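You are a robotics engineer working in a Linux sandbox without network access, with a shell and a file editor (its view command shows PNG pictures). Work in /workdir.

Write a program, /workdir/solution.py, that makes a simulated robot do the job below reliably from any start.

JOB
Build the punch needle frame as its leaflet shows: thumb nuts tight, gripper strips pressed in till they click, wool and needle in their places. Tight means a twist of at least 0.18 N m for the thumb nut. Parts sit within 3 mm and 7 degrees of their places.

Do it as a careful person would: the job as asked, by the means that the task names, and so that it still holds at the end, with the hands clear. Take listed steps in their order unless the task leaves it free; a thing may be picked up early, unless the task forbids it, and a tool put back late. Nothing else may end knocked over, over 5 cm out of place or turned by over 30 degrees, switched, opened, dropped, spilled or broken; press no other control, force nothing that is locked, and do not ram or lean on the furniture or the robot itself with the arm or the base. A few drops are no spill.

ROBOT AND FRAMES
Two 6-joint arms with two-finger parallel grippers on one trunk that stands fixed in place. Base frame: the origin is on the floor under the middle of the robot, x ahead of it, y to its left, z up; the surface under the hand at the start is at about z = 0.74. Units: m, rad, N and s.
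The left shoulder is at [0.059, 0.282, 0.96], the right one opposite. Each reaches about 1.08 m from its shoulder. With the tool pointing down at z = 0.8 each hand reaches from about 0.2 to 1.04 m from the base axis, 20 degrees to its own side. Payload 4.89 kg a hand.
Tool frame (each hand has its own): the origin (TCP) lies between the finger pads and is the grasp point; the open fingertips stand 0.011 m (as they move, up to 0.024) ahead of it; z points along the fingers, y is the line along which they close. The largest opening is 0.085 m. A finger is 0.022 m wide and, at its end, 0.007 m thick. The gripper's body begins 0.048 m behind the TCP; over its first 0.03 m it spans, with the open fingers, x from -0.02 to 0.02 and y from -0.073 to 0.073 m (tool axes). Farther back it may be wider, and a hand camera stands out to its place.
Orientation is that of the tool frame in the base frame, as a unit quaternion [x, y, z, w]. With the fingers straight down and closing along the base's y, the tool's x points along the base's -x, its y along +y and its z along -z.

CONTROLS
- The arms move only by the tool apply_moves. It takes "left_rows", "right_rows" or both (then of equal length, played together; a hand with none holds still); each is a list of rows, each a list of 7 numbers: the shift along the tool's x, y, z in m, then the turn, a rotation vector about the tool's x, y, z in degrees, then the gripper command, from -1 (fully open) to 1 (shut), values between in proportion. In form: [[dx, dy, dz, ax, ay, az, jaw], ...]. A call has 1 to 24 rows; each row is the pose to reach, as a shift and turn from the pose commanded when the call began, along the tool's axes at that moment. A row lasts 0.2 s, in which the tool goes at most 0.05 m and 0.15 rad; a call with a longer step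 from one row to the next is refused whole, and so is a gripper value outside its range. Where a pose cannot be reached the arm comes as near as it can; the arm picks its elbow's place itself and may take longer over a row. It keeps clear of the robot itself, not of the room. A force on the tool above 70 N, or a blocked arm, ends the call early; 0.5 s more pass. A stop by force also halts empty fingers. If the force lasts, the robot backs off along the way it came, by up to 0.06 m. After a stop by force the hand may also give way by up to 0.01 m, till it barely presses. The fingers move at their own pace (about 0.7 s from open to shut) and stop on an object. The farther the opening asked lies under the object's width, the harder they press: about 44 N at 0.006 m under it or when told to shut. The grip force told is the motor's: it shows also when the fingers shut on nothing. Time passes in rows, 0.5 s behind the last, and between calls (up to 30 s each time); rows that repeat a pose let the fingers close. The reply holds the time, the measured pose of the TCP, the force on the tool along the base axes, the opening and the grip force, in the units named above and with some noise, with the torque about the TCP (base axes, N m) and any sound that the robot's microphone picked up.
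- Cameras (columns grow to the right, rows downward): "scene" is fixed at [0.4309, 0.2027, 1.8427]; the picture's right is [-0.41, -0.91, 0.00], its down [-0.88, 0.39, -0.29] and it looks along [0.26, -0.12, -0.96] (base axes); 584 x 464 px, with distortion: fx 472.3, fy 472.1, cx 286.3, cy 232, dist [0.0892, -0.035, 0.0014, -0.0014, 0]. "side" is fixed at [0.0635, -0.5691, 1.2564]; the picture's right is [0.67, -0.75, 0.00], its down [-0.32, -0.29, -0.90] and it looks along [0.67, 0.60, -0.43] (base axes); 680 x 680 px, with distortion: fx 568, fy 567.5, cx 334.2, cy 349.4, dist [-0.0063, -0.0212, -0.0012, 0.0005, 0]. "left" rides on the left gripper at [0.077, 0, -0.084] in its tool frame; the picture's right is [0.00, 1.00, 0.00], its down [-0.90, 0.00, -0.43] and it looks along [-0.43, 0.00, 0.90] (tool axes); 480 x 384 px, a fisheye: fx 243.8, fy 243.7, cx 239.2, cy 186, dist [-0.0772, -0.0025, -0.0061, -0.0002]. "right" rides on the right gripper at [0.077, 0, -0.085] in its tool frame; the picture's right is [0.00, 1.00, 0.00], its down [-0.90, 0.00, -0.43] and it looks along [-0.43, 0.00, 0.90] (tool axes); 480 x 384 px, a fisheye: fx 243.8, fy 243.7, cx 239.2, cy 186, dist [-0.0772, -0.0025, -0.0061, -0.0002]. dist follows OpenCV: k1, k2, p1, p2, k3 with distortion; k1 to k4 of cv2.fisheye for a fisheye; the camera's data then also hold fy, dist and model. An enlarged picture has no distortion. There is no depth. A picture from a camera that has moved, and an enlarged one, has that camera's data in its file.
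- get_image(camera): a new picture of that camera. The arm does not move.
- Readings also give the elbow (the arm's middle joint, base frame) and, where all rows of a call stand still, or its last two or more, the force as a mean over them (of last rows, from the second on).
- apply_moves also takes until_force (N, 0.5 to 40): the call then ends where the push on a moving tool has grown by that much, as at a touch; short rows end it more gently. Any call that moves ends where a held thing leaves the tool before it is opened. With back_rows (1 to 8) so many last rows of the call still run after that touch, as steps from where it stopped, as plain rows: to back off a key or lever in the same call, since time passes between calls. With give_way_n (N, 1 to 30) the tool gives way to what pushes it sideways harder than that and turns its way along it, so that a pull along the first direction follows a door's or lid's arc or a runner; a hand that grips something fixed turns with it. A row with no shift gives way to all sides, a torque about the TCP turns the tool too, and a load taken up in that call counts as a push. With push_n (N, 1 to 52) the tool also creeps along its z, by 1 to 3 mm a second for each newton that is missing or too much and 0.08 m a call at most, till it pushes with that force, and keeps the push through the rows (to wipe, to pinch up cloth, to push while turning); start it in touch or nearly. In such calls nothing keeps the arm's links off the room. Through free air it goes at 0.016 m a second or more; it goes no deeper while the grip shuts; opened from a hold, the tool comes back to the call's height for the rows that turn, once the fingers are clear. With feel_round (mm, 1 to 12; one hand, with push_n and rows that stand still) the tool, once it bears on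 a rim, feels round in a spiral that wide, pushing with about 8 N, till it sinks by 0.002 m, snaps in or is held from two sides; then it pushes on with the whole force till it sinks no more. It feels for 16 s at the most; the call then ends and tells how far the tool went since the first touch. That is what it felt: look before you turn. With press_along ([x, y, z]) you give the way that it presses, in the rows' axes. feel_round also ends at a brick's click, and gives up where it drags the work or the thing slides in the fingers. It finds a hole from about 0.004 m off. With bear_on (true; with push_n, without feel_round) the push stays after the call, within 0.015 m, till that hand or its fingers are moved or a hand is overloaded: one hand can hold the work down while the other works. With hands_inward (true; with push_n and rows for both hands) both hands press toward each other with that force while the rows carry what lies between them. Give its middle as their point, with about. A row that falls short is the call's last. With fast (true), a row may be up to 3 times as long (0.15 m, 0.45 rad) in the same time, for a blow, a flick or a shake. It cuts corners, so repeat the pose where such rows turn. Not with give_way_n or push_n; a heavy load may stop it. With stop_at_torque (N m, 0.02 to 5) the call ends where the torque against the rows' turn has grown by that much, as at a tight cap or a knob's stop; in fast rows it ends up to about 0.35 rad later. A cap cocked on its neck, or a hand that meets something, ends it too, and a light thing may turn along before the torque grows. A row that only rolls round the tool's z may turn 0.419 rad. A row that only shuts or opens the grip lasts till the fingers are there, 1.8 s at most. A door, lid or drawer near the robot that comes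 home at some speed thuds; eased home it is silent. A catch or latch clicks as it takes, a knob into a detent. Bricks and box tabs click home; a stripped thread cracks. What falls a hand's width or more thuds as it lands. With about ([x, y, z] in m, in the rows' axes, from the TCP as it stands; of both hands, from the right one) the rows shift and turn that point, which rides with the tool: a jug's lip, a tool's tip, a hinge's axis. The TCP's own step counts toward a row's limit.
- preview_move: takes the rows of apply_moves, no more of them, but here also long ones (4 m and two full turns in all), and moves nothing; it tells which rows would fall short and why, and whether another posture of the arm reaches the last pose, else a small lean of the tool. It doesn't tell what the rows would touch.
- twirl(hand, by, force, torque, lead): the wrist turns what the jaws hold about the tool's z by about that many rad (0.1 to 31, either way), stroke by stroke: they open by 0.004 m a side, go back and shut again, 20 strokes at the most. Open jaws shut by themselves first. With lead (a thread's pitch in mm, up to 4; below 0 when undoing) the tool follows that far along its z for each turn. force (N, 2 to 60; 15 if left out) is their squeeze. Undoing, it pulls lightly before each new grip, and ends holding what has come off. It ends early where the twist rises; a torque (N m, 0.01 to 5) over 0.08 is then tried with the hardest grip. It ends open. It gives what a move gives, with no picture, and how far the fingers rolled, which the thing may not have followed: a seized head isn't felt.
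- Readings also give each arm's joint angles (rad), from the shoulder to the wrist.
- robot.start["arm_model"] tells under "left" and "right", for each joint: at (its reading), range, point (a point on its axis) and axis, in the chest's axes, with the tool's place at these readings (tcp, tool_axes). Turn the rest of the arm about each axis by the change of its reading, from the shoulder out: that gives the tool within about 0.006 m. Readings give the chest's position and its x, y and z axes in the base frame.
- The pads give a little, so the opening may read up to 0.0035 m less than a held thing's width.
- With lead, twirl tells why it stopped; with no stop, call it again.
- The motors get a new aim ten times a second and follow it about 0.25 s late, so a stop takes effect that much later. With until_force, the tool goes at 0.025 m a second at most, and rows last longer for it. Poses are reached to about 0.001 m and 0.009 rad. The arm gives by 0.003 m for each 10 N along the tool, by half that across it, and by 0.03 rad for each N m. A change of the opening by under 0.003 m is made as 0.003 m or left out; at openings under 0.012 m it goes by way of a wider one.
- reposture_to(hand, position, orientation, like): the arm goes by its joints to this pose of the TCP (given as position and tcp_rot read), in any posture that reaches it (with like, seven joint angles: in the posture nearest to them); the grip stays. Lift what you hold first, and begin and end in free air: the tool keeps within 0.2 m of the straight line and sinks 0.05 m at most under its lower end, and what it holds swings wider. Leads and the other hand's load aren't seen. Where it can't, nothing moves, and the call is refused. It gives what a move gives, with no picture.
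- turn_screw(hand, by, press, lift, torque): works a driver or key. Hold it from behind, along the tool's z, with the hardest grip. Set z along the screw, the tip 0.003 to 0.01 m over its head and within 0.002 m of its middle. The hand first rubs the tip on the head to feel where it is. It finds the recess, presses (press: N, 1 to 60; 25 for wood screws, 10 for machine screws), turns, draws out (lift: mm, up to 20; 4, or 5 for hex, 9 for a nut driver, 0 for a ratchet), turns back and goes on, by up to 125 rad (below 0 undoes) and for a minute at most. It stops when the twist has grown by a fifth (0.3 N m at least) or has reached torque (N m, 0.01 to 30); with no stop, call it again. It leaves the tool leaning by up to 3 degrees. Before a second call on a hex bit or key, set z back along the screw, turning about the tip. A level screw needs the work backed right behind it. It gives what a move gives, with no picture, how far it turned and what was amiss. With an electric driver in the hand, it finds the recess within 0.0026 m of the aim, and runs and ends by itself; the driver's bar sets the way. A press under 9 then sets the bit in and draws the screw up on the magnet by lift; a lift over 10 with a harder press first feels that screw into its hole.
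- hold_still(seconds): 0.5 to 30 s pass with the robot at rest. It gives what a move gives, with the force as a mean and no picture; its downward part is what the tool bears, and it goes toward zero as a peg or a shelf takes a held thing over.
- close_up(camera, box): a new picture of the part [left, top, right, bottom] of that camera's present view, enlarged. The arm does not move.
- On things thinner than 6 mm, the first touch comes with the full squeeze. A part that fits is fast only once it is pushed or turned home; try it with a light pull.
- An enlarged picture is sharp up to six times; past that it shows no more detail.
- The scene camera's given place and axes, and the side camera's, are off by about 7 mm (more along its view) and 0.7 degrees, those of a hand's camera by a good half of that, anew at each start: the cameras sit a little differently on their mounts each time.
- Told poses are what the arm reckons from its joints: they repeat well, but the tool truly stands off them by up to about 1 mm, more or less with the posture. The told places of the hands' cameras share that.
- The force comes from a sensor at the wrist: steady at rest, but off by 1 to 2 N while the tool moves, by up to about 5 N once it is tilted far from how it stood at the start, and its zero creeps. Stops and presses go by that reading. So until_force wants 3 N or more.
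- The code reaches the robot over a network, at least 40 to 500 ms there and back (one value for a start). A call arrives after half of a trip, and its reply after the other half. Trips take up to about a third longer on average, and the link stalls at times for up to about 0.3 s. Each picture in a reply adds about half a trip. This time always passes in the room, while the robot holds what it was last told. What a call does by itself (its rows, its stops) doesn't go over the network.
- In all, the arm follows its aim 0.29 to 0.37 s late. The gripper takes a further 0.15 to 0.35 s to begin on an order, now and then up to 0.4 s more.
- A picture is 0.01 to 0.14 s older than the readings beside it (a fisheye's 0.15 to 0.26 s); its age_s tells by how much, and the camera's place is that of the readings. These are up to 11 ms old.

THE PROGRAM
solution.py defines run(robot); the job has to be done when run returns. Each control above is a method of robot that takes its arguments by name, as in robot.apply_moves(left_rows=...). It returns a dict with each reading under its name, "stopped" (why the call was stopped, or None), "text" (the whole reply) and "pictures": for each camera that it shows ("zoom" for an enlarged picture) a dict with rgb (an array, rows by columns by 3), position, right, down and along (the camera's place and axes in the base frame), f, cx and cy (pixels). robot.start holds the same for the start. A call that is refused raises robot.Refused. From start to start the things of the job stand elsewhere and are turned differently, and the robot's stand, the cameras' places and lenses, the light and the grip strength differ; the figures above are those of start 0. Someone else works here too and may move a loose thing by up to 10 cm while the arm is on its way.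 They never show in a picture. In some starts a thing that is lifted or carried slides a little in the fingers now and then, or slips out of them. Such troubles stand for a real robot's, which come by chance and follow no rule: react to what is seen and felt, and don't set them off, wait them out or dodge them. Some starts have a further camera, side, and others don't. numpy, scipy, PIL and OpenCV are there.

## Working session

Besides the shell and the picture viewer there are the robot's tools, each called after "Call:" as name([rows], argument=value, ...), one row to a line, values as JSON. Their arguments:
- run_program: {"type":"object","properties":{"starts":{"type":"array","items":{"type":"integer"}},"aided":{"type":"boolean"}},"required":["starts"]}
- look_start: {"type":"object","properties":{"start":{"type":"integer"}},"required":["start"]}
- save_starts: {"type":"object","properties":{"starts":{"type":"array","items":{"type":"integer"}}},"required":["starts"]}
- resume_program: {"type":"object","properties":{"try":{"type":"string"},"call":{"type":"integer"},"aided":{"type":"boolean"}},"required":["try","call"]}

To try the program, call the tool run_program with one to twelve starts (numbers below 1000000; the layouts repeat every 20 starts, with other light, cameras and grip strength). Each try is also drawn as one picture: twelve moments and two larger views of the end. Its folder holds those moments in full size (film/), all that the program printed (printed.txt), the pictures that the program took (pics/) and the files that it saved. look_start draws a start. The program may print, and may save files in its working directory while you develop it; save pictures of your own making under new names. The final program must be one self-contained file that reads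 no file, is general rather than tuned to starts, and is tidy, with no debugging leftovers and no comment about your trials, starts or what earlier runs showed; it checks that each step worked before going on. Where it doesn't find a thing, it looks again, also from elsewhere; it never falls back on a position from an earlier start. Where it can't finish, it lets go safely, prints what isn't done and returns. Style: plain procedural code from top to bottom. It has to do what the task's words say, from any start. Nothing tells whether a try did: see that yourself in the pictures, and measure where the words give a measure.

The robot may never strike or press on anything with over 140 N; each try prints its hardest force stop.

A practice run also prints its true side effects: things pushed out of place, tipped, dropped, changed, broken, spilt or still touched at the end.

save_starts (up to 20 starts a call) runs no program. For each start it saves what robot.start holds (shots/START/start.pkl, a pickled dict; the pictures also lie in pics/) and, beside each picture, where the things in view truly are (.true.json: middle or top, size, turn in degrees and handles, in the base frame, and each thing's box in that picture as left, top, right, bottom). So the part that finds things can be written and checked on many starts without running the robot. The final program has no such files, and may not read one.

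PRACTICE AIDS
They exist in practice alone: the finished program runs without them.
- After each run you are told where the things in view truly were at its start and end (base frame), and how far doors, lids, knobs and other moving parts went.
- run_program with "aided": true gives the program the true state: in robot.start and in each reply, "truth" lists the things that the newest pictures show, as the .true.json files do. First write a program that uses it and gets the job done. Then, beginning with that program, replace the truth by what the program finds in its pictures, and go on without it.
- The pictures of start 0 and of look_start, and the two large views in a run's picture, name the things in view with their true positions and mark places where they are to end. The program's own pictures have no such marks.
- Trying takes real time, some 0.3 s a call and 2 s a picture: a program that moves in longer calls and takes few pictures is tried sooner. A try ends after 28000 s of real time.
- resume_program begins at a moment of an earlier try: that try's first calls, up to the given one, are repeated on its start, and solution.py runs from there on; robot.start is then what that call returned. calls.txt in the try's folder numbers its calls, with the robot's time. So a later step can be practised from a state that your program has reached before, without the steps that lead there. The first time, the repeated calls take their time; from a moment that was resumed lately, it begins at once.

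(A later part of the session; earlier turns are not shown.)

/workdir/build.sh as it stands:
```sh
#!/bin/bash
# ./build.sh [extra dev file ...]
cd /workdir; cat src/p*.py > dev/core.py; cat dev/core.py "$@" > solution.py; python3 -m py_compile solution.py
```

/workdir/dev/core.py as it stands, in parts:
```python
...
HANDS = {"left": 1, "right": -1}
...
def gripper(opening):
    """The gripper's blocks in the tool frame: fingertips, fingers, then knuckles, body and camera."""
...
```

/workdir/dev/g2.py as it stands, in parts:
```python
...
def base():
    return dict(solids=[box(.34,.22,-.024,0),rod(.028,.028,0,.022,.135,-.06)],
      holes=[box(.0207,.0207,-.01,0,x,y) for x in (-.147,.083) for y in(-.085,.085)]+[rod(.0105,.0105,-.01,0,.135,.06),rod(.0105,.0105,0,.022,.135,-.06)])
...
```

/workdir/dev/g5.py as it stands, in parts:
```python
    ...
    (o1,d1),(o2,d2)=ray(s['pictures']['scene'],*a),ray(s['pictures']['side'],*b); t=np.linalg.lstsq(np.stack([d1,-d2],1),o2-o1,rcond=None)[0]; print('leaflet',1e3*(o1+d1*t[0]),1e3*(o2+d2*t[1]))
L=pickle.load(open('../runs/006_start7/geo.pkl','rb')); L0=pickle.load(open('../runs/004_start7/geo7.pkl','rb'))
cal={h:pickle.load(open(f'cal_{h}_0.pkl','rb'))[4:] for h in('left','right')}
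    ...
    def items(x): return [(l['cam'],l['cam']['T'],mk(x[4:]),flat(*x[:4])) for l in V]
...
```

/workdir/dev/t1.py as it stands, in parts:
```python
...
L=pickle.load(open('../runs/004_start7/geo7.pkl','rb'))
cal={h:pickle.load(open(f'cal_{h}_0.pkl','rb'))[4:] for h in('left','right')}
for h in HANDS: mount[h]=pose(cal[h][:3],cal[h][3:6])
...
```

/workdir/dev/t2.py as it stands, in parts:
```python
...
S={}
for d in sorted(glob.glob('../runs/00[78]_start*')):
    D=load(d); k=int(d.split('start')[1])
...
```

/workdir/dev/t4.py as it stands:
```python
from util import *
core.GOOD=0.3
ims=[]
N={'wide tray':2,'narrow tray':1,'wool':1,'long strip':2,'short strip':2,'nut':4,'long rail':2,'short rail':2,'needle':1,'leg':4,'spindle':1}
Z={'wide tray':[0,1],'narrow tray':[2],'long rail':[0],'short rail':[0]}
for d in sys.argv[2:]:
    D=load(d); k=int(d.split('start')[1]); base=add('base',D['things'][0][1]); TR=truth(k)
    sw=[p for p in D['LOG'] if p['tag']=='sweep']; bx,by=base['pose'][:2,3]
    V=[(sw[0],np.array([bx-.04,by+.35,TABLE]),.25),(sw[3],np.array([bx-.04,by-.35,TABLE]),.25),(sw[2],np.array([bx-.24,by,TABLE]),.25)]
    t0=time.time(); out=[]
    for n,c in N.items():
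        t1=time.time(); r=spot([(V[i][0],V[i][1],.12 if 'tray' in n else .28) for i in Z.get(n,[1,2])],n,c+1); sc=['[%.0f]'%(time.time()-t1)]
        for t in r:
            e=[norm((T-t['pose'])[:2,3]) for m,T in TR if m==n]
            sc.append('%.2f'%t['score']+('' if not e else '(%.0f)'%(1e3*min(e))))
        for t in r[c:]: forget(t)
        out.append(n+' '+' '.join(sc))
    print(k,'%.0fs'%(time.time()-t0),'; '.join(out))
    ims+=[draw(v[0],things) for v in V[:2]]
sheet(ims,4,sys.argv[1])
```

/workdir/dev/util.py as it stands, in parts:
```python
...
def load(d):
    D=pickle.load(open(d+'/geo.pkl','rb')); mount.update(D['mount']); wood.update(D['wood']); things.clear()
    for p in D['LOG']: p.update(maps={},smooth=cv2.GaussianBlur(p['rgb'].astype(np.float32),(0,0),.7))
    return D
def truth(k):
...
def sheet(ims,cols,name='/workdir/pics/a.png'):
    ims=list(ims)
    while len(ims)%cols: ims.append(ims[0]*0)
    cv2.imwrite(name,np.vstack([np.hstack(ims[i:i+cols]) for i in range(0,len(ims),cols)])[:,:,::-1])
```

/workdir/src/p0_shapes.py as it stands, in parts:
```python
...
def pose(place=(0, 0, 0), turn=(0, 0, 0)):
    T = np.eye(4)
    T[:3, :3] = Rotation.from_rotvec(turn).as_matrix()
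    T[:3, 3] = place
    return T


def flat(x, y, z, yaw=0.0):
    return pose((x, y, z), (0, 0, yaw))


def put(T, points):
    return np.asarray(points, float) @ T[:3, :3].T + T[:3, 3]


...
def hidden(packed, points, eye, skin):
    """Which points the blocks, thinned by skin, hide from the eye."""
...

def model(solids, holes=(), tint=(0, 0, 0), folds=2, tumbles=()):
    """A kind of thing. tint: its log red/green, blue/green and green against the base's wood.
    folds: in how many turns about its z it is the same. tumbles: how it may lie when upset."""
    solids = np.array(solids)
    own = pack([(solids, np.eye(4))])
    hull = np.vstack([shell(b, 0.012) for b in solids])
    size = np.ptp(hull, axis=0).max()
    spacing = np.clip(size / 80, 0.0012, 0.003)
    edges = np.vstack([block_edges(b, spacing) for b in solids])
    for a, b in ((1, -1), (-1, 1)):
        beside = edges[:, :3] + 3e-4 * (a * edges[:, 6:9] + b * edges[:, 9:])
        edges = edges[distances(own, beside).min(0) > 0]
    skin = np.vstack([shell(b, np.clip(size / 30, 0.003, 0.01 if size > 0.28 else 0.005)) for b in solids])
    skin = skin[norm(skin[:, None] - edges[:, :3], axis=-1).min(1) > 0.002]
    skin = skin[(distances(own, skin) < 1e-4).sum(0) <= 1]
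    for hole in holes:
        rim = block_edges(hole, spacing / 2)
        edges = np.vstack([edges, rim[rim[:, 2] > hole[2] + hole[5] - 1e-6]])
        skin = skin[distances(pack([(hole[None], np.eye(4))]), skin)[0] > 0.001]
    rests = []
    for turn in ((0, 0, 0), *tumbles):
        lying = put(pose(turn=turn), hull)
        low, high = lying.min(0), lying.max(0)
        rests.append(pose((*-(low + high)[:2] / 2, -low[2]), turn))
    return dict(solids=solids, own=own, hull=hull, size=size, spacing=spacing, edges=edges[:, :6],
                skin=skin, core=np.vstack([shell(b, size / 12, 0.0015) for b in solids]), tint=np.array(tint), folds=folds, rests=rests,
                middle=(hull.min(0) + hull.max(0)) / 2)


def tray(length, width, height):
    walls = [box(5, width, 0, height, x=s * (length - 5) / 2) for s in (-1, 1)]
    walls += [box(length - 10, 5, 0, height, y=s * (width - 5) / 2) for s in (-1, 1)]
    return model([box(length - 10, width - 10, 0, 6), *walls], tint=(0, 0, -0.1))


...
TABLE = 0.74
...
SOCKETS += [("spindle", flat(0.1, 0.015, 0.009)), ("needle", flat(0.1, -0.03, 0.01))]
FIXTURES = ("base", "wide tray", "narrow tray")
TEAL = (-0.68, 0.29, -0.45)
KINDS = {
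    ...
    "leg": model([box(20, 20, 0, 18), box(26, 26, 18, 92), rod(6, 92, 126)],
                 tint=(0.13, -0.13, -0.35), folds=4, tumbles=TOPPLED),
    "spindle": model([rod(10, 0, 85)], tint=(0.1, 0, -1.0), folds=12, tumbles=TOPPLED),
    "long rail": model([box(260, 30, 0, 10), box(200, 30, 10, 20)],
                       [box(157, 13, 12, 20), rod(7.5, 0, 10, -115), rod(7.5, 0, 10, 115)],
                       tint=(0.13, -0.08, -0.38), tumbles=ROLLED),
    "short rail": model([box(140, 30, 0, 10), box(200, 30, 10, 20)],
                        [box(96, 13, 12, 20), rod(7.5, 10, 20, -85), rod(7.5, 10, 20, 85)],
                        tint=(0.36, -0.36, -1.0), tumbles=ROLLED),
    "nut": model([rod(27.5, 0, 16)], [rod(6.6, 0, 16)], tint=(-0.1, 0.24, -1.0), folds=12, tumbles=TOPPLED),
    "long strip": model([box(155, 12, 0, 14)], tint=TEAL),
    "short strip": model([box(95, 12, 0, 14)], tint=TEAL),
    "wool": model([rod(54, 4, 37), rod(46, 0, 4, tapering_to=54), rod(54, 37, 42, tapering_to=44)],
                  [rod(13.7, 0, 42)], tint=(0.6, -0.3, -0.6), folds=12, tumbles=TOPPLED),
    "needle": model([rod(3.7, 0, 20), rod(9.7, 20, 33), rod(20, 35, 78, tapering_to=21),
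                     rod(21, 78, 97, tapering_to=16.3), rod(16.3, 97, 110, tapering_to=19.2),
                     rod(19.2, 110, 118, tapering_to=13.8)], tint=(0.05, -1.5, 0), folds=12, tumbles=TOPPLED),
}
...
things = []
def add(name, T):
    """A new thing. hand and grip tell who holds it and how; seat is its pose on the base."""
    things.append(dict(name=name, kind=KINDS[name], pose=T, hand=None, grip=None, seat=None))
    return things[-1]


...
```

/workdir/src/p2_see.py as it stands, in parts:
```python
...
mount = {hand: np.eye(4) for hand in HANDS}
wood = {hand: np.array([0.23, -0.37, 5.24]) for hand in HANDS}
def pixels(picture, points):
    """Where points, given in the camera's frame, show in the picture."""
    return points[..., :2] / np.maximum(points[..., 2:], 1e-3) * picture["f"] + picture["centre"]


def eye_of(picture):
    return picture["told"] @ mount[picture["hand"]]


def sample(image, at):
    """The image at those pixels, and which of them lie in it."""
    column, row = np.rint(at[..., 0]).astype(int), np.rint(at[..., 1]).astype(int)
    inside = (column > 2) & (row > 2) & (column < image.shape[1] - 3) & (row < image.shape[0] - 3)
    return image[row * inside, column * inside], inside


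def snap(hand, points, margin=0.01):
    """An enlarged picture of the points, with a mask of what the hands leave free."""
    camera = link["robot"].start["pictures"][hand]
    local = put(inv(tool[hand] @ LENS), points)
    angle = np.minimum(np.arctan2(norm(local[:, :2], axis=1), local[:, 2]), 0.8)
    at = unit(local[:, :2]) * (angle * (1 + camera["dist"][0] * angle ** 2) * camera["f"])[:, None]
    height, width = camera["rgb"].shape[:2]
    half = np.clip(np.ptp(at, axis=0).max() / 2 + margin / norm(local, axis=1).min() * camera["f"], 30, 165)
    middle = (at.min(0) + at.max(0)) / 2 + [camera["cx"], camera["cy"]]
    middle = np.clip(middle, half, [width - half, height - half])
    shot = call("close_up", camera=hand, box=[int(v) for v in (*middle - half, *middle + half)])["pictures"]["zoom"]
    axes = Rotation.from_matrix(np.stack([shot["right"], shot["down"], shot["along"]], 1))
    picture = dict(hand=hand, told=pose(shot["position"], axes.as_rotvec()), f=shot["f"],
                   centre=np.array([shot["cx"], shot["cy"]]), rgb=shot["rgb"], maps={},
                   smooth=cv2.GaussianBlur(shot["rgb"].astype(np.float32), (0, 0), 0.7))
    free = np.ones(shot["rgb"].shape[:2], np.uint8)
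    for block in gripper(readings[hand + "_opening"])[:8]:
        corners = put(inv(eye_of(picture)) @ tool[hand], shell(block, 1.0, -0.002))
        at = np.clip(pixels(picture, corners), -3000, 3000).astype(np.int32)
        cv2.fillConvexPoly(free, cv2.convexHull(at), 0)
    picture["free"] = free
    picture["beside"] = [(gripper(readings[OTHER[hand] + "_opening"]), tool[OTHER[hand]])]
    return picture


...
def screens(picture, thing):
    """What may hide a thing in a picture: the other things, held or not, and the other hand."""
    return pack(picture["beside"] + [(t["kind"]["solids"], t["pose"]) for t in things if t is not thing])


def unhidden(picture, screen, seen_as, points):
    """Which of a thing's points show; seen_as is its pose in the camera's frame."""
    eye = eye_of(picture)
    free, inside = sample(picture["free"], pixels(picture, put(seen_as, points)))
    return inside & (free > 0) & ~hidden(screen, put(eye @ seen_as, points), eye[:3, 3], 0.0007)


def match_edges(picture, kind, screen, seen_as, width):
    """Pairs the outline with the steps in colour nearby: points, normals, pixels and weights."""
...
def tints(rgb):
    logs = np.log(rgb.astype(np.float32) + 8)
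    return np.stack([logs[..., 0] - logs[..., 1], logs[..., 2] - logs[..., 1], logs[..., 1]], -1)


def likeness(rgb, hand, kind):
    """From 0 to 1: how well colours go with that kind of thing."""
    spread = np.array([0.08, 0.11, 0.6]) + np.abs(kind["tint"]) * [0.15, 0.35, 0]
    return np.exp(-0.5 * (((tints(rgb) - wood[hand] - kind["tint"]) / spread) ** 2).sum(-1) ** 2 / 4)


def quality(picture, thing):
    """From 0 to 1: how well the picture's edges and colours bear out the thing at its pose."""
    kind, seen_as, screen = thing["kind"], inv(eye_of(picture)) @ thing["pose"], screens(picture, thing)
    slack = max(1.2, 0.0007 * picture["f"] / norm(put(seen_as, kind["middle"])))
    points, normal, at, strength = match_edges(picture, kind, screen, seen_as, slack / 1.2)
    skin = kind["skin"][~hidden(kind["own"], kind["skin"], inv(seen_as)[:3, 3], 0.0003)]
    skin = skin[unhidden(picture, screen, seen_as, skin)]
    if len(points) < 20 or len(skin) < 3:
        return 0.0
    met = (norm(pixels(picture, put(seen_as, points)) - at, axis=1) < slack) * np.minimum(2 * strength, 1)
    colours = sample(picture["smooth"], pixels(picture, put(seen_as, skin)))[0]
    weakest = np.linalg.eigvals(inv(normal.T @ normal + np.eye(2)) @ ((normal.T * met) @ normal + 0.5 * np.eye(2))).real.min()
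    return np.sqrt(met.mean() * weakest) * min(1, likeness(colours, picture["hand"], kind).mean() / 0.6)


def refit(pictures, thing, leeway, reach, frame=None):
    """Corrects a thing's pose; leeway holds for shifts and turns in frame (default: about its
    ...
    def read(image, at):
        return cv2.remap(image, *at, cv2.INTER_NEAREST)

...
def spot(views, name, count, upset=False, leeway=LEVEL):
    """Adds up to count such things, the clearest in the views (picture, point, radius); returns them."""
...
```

```bash
cd /workdir/dev; cat > t7.py <<'E'
from util import *
core.GOOD=0.25
orig=core.likeness
def loose(rgb,hand,kind):
    spread=np.array([0.1,0.14,0.8])+0.3*np.abs(kind['tint'])*[1,1,0]
    return np.exp(-0.5*(((tints(rgb)-wood[hand]-kind['tint'])/spread)**2).sum(-1)**2/4)
core.likeness=loose
S={};Q={}
for d in sorted(glob.glob('../runs/00[78]_start*')):
    k=int(d.split('start')[1])
    if k==30: continue
    D=load(d); base=add('base',D['things'][0][1]); sw=[p for p in D['LOG'] if p['tag']=='sweep']; bx,by=base['pose'][:2,3]
    for n,T in truth(k):
        if n!='base': add(n,T)
    V=[(sw[0],np.array([bx-.04,by+.35,TABLE]),.12),(sw[3],np.array([bx-.04,by-.35,TABLE]),.12),(sw[2],np.array([bx-.2,by,TABLE]),.12)]
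    spot(V[:1],'wide tray',1); spot(V[1:2],'wide tray',1); spot(V[2:],'narrow tray',1)
    W=[(sw[3],V[1][1],.3),(sw[4],V[1][1],.3)]; spot(W,'long strip',2); spot(W,'short strip',2)
    for p in D['LOG']:
        for t in things[1:]:
            kind=t['kind']; sa=inv(eye_of(p))@t['pose']; sc=screens(p,t)
            skin=kind['skin'][~hidden(kind['own'],kind['skin'],inv(sa)[:3,3],3e-4)]; n0=len(skin)
            if sample(p['free'],pixels(p,put(sa,skin)))[1].mean()<.9: continue
            T0=t['pose']; refit([p],t,(.002,.002,.002,.002,.002,.02),.002); sa=inv(eye_of(p))@t['pose']; t['pose']=T0
            skin=skin[unhidden(p,sc,sa,skin)]
            if len(skin)<10: continue
            v=tints(sample(p['smooth'],pixels(p,put(sa,skin)))[0])-wood[p['hand']]; S.setdefault(t['name'],[]).append(v[np.random.choice(len(v),60)])
            slack=max(1.2,0.0007*p['f']/norm(put(sa,kind['middle']))); P,normal,at,st=match_edges(p,kind,sc,sa,slack/1.2)
            met=(norm(pixels(p,put(sa,P))-at,axis=1)<slack)*np.minimum(2*st,1)
            w=np.linalg.eigvals(inv(normal.T@normal+np.eye(2))@((normal.T*met)@normal+.5*np.eye(2))).real.min()
            Q.setdefault(t['name'],[]).append((met.mean(),w))
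pickle.dump(S,open('tints.pkl','wb'))
for n,v in S.items():
    v=np.vstack(v); q=np.array(Q[n]); print('%-12s'%n,len(q),*[np.percentile(v[:,i],[8,50,92]).round(2) for i in range(3)],'edge',np.percentile(q[:,0],[5,50]).round(2),np.percentile(q[:,1],[5,50]).round(2))
E
python3 t7.py
```

```text
leg          61 [-0.12  0.11  0.2 ] [-0.21 -0.11  0.29] [-0.7  -0.3   0.09] edge [0.67 0.78] [0.53 0.72]
spindle      21 [0.   0.08 0.16] [-0.11 -0.01  0.17] [-1.22 -0.75 -0.07] edge [0.72 0.81] [0.21 0.55]
wool         79 [0.32 0.59 0.7 ] [-0.54 -0.28 -0.  ] [-1.2  -0.62 -0.36] edge [0.72 0.82] [0.56 0.73]
needle       13 [-0.04  0.05  0.11] [-1.93 -0.76 -0.33] [-0.39 -0.05  0.2 ] edge [0.5  0.67] [0.19 0.4 ]
nut          314 [-0.19 -0.05  0.04] [-0.01  0.16  0.39] [-1.34 -0.9  -0.39] edge [0.74 0.86] [0.62 0.77]
wide tray    25 [-0.04  0.04  0.15] [-0.16 -0.02  0.06] [-1.01 -0.37  0.12] edge [0.82 0.98] [0.67 0.96]
narrow tray  64 [-0.05  0.01  0.11] [-0.1   0.01  0.1 ] [-0.98 -0.31  0.06] edge [0.76 0.91] [0.53 0.74]
long strip   117 [-0.75 -0.6  -0.2 ] [0.12 0.32 0.36] [-1.1  -0.43 -0.15] edge [0.56 0.97] [0.38 0.86]
short strip  68 [-0.75 -0.58 -0.17] [0.13 0.31 0.35] [-0.92 -0.39 -0.09] edge [0.67 0.93] [0.19 0.79]
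long rail    23 [0.09 0.15 0.21] [-0.19 -0.11 -0.05] [-0.92 -0.53 -0.29] edge [0.95 0.98] [0.84 0.94]
short rail   55 [0.22 0.32 0.39] [-0.48 -0.22  0.  ] [-1.29 -0.8  -0.58] edge [0.88 0.97] [0.79 0.91]
```

```bash
cd /workdir; python3 - <<'E'
import re
s=open('src/p0_shapes.py').read()
s=s.replace('def model(solids, holes=(), tint=(0, 0, 0), folds=2, tumbles=()):','def model(solids, holes=(), tint=WOOD, folds=2, tumbles=()):')
s=s.replace('''tint: its log red/green, blue/green and green against the base's wood.
''','''tint: its log red/green, blue/green and green against the base's wood,
    and their spreads.''').replace('spreads.    folds','spreads. folds')
s=s.replace('def model(','WOOD = ((0.03, -0.02, -0.25), (0.1, 0.14, 0.7))\n\n\ndef model(')
s=s.replace(', tint=(0, 0, -0.1))',')')
s=s.replace('TEAL = (-0.68, 0.29, -0.45)','TEAL = ((-0.62, 0.3, -0.5), (0.17, 0.14, 0.7))')
for a,b in (('(0.13, -0.13, -0.35)','((0.12, -0.11, -0.3), (0.09, 0.13, 0.6))'),('(0.1, 0, -1.0)','((0.08, 0, -0.85), (0.1, 0.16, 0.5))'),('(0.13, -0.08, -0.38)','((0.15, -0.11, -0.5), (0.09, 0.12, 0.6))'),
  ('(0.36, -0.36, -1.0)','((0.33, -0.26, -0.9), (0.11, 0.24, 0.6))'),('(-0.1, 0.24, -1.0)','((-0.08, 0.2, -1.05), (0.14, 0.22, 0.55))'),('(0.6, -0.3, -0.6)','((0.57, -0.28, -0.65), (0.18, 0.28, 0.6))'),('(0.05, -1.5, 0)','((0.05, -1.3, -0.1), (0.12, 0.7, 0.6))')):
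    assert a in s; s=s.replace('tint='+a,'tint='+b)
open('src/p0_shapes.py','w').write(s)
s=open('src/p2_see.py').read()
a=s.index('    spread = np.array([0.08'); b=s.index('def quality')
s=s[:a]+'''    tint, spread = kind["tint"]
    return np.exp(-(((tints(rgb) - wood[hand] - tint) / spread) ** 2).sum(-1) ** 2 / 8)


'''+s[b:]
s=s.replace('np.sqrt(met.mean() * weakest)','met.mean() ** 0.65 * weakest ** 0.35')
open('src/p2_see.py','w').write(s)
E
./build.sh; cd dev; (python3 t4.py ../pics/a.png ../runs/007_start36 ../runs/008_start2[279] & python3 t4.py ../pics/b.png ../runs/008_start3[247]; wait) | sed 's/needle.*//'
cat > t8.py <<'E'
from util import *
L=pickle.load(open('../runs/006_start7/geo.pkl','rb'))
cal={h:pickle.load(open(f'cal_{h}_0.pkl','rb'))[4:] for h in('left','right')}
for h in HANDS: mount[h]=pose(cal[h][:3],cal[h][3:6])
def conv(l):
    s=l['cam']; ax=Rotation.from_matrix(np.stack([s['right'],s['down'],s['along']],1))
    return dict(hand=l['h'],told=pose(s['position'],ax.as_rotvec()),f=s['f'],centre=np.array([s['cx'],s['cy']]),rgb=s['rgb'],maps={},smooth=cv2.GaussianBlur(s['rgb'].astype(np.float32),(0,0),.7),free=np.ones((480,480),np.uint8),beside=[(gripper(0),flat(0,0,3))])
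ims=[]
for idx,c,n in(((3,4,5),(.575,-.15),'long strip'),((6,7),(.415,-.29),'short strip')):
    P=[conv(L[i]) for i in idx]; t=spot([(P[0],np.r_[c,TABLE],.06)],n,1)[0]; print(refit(P,t,(.005,.005,.005,.01,.01,.02),.004),t['pose'][:3,3])
    for p in P[:2]:
        X,Y=np.meshgrid(np.arange(-.08,.08,.00017),np.arange(-.016,.016,.00017)); W=put(inv(eye_of(p))@t['pose'],np.stack([X,Y,0*X+.014],-1).reshape(-1,3))
        ims.append(cv2.remap(p['rgb'],pixels(p,W).reshape(*X.shape,2).astype(np.float32),None,cv2.INTER_CUBIC))
        g=ims[-1].astype(float).mean(2); n0=len(g[0]); h=int((.045 if 'short' in n else .075)/.00017); g=g[:,n0//2-h:n0//2+h]; F=np.abs(np.fft.rfft((g-g.mean(1,keepdims=True))*np.hanning(2*h),8192,axis=1))/h*2; fr=np.fft.rfftfreq(8192,.17)
        F[:,fr<.12]=0; j=np.unravel_index(F.argmax(),F.shape); print('pitch',1/fr[j[1]],'amp',F[j],F[::6,j[1]].round(0))
sheet(ims,2)
E
python3 t8.py
```

```text
32 8s wide tray [1] 0.98 0.93; narrow tray [1] 0.74 0.32; wool [1] 0.79(1); long strip [1] 0.82 0.55 0.54; short strip [1] 0.67 0.55; nut [1] 0.86(1) 0.86(1) 0.69(2) 0.58(1) 0.50(65); long rail [1] 0.99(1) 0.96(1); short rail [1] 0.94(0) 0.92(1); 
34 8s wide tray [1] 0.98 0.88; narrow tray [1] 0.79 0.36; wool [1] 0.79(2); long strip [1] 0.89 0.73; short strip [1] 0.95; nut [1] 0.87(1) 0.86(1) 0.83(1) 0.53(1) 0.34(64); long rail [1] 0.97(1) 0.96(1); short rail [1] 0.97(1) 0.90(1); 
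37 7s wide tray [1] 0.96 0.95; narrow tray [1] 0.81 0.38; wool [1] 0.81(2); long strip [1] 0.97 0.93; short strip [1] 0.69; nut [1] 0.75(0) 0.73(0) 0.71(0) 0.70(0); long rail [1] 0.95(1) 0.92(1); short rail [0] 0.95(1) 0.88(1); 
36 8s wide tray [1] 0.96 0.73; narrow tray [1] 0.78 0.47; wool [1] 0.84(1) 0.35(413); long strip [1] 0.89 0.81; short strip [1] 0.82 0.68; nut [1] 0.86(1) 0.86(1) 0.86(1) 0.85(1) 0.52(306); long rail [1] 0.98(0) 0.98(1); short rail [1] 0.99(0) 0.95(1); 
22 8s wide tray [1] 0.93 0.92; narrow tray [1] 0.82 0.30; wool [1] 0.77(1); long strip [1] 0.98 0.90; short strip [1] 0.93 0.49; nut [1] 0.88(1) 0.88(1) 0.86(1) 0.82(1) 0.40(97); long rail [1] 0.98(1) 0.97(1); short rail [1] 0.96(1) 0.93(1); 
27 8s wide tray [1] 1.00 0.98; narrow tray [1] 0.86 0.43; wool [1] 0.90(0); long strip [1] 0.99 0.92; short strip [1] 0.60; nut [1] 0.94(0) 0.91(0) 0.85(0) 0.80(1) 0.70(460); long rail [1] 0.98(1) 0.85(1); short rail [1] 0.96(1) 0.84(1); 
29 7s wide tray [1] 1.00 0.93; narrow tray [1] 0.86 0.37; wool [1] 0.79(1); long strip [0] 0.94 0.71; short strip [1] 0.63; nut [0] 0.91(1) 0.90(1) 0.85(1) 0.55(87) 0.55(1); long rail [1] 0.96(2) 0.84(2); short rail [0] 0.96(2) 0.78(1); 
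0.7460368707408287 [ 0.581 -0.153  0.746]
pitch 4.00183908045977 amp 18.308553019966006 [ 0.  0.  1.  0.  0.  0.  0.  0.  0.  0.  1.  1. 15.  2.  1.  9.  5.  0.  1. 14.  1.  0.  1.  0.  0.  0.  0.  1.  0.  1.  0.  0.]
pitch 4.00183908045977 amp 14.92453252817311 [ 0.  0.  0.  0.  0.  0.  0.  1.  0.  0.  0.  1.  1. 11.  0.  1. 12.  5.  0.  4. 13.  3.  0.  0.  0.  0.  0.  1.  0.  0.  0.  0.]
0.587650568026773 [ 0.407 -0.307  0.738]
pitch 3.9563636363636365 amp 32.76610767282279 [ 0.  0.  0.  0.  1.  0.  0.  0. 14. 33.  0.  0.  0.  0.  0.  1.  0.  0.  0.  1.  0.  1.  1.  0.  0.  0.  1.  0.  1.  0.  0.  0.]
pitch 1.9504761904761905 amp 56.518395261053996 [ 0.  0.  0.  0.  0.  1.  0. 32. 56. 30.  0.  0.  0.  0.  0.  0.  0.  0.  0.  0.  0.  0.  0.  0.  1.  0.  0.  0.  0.  0.  0.  0.]
```

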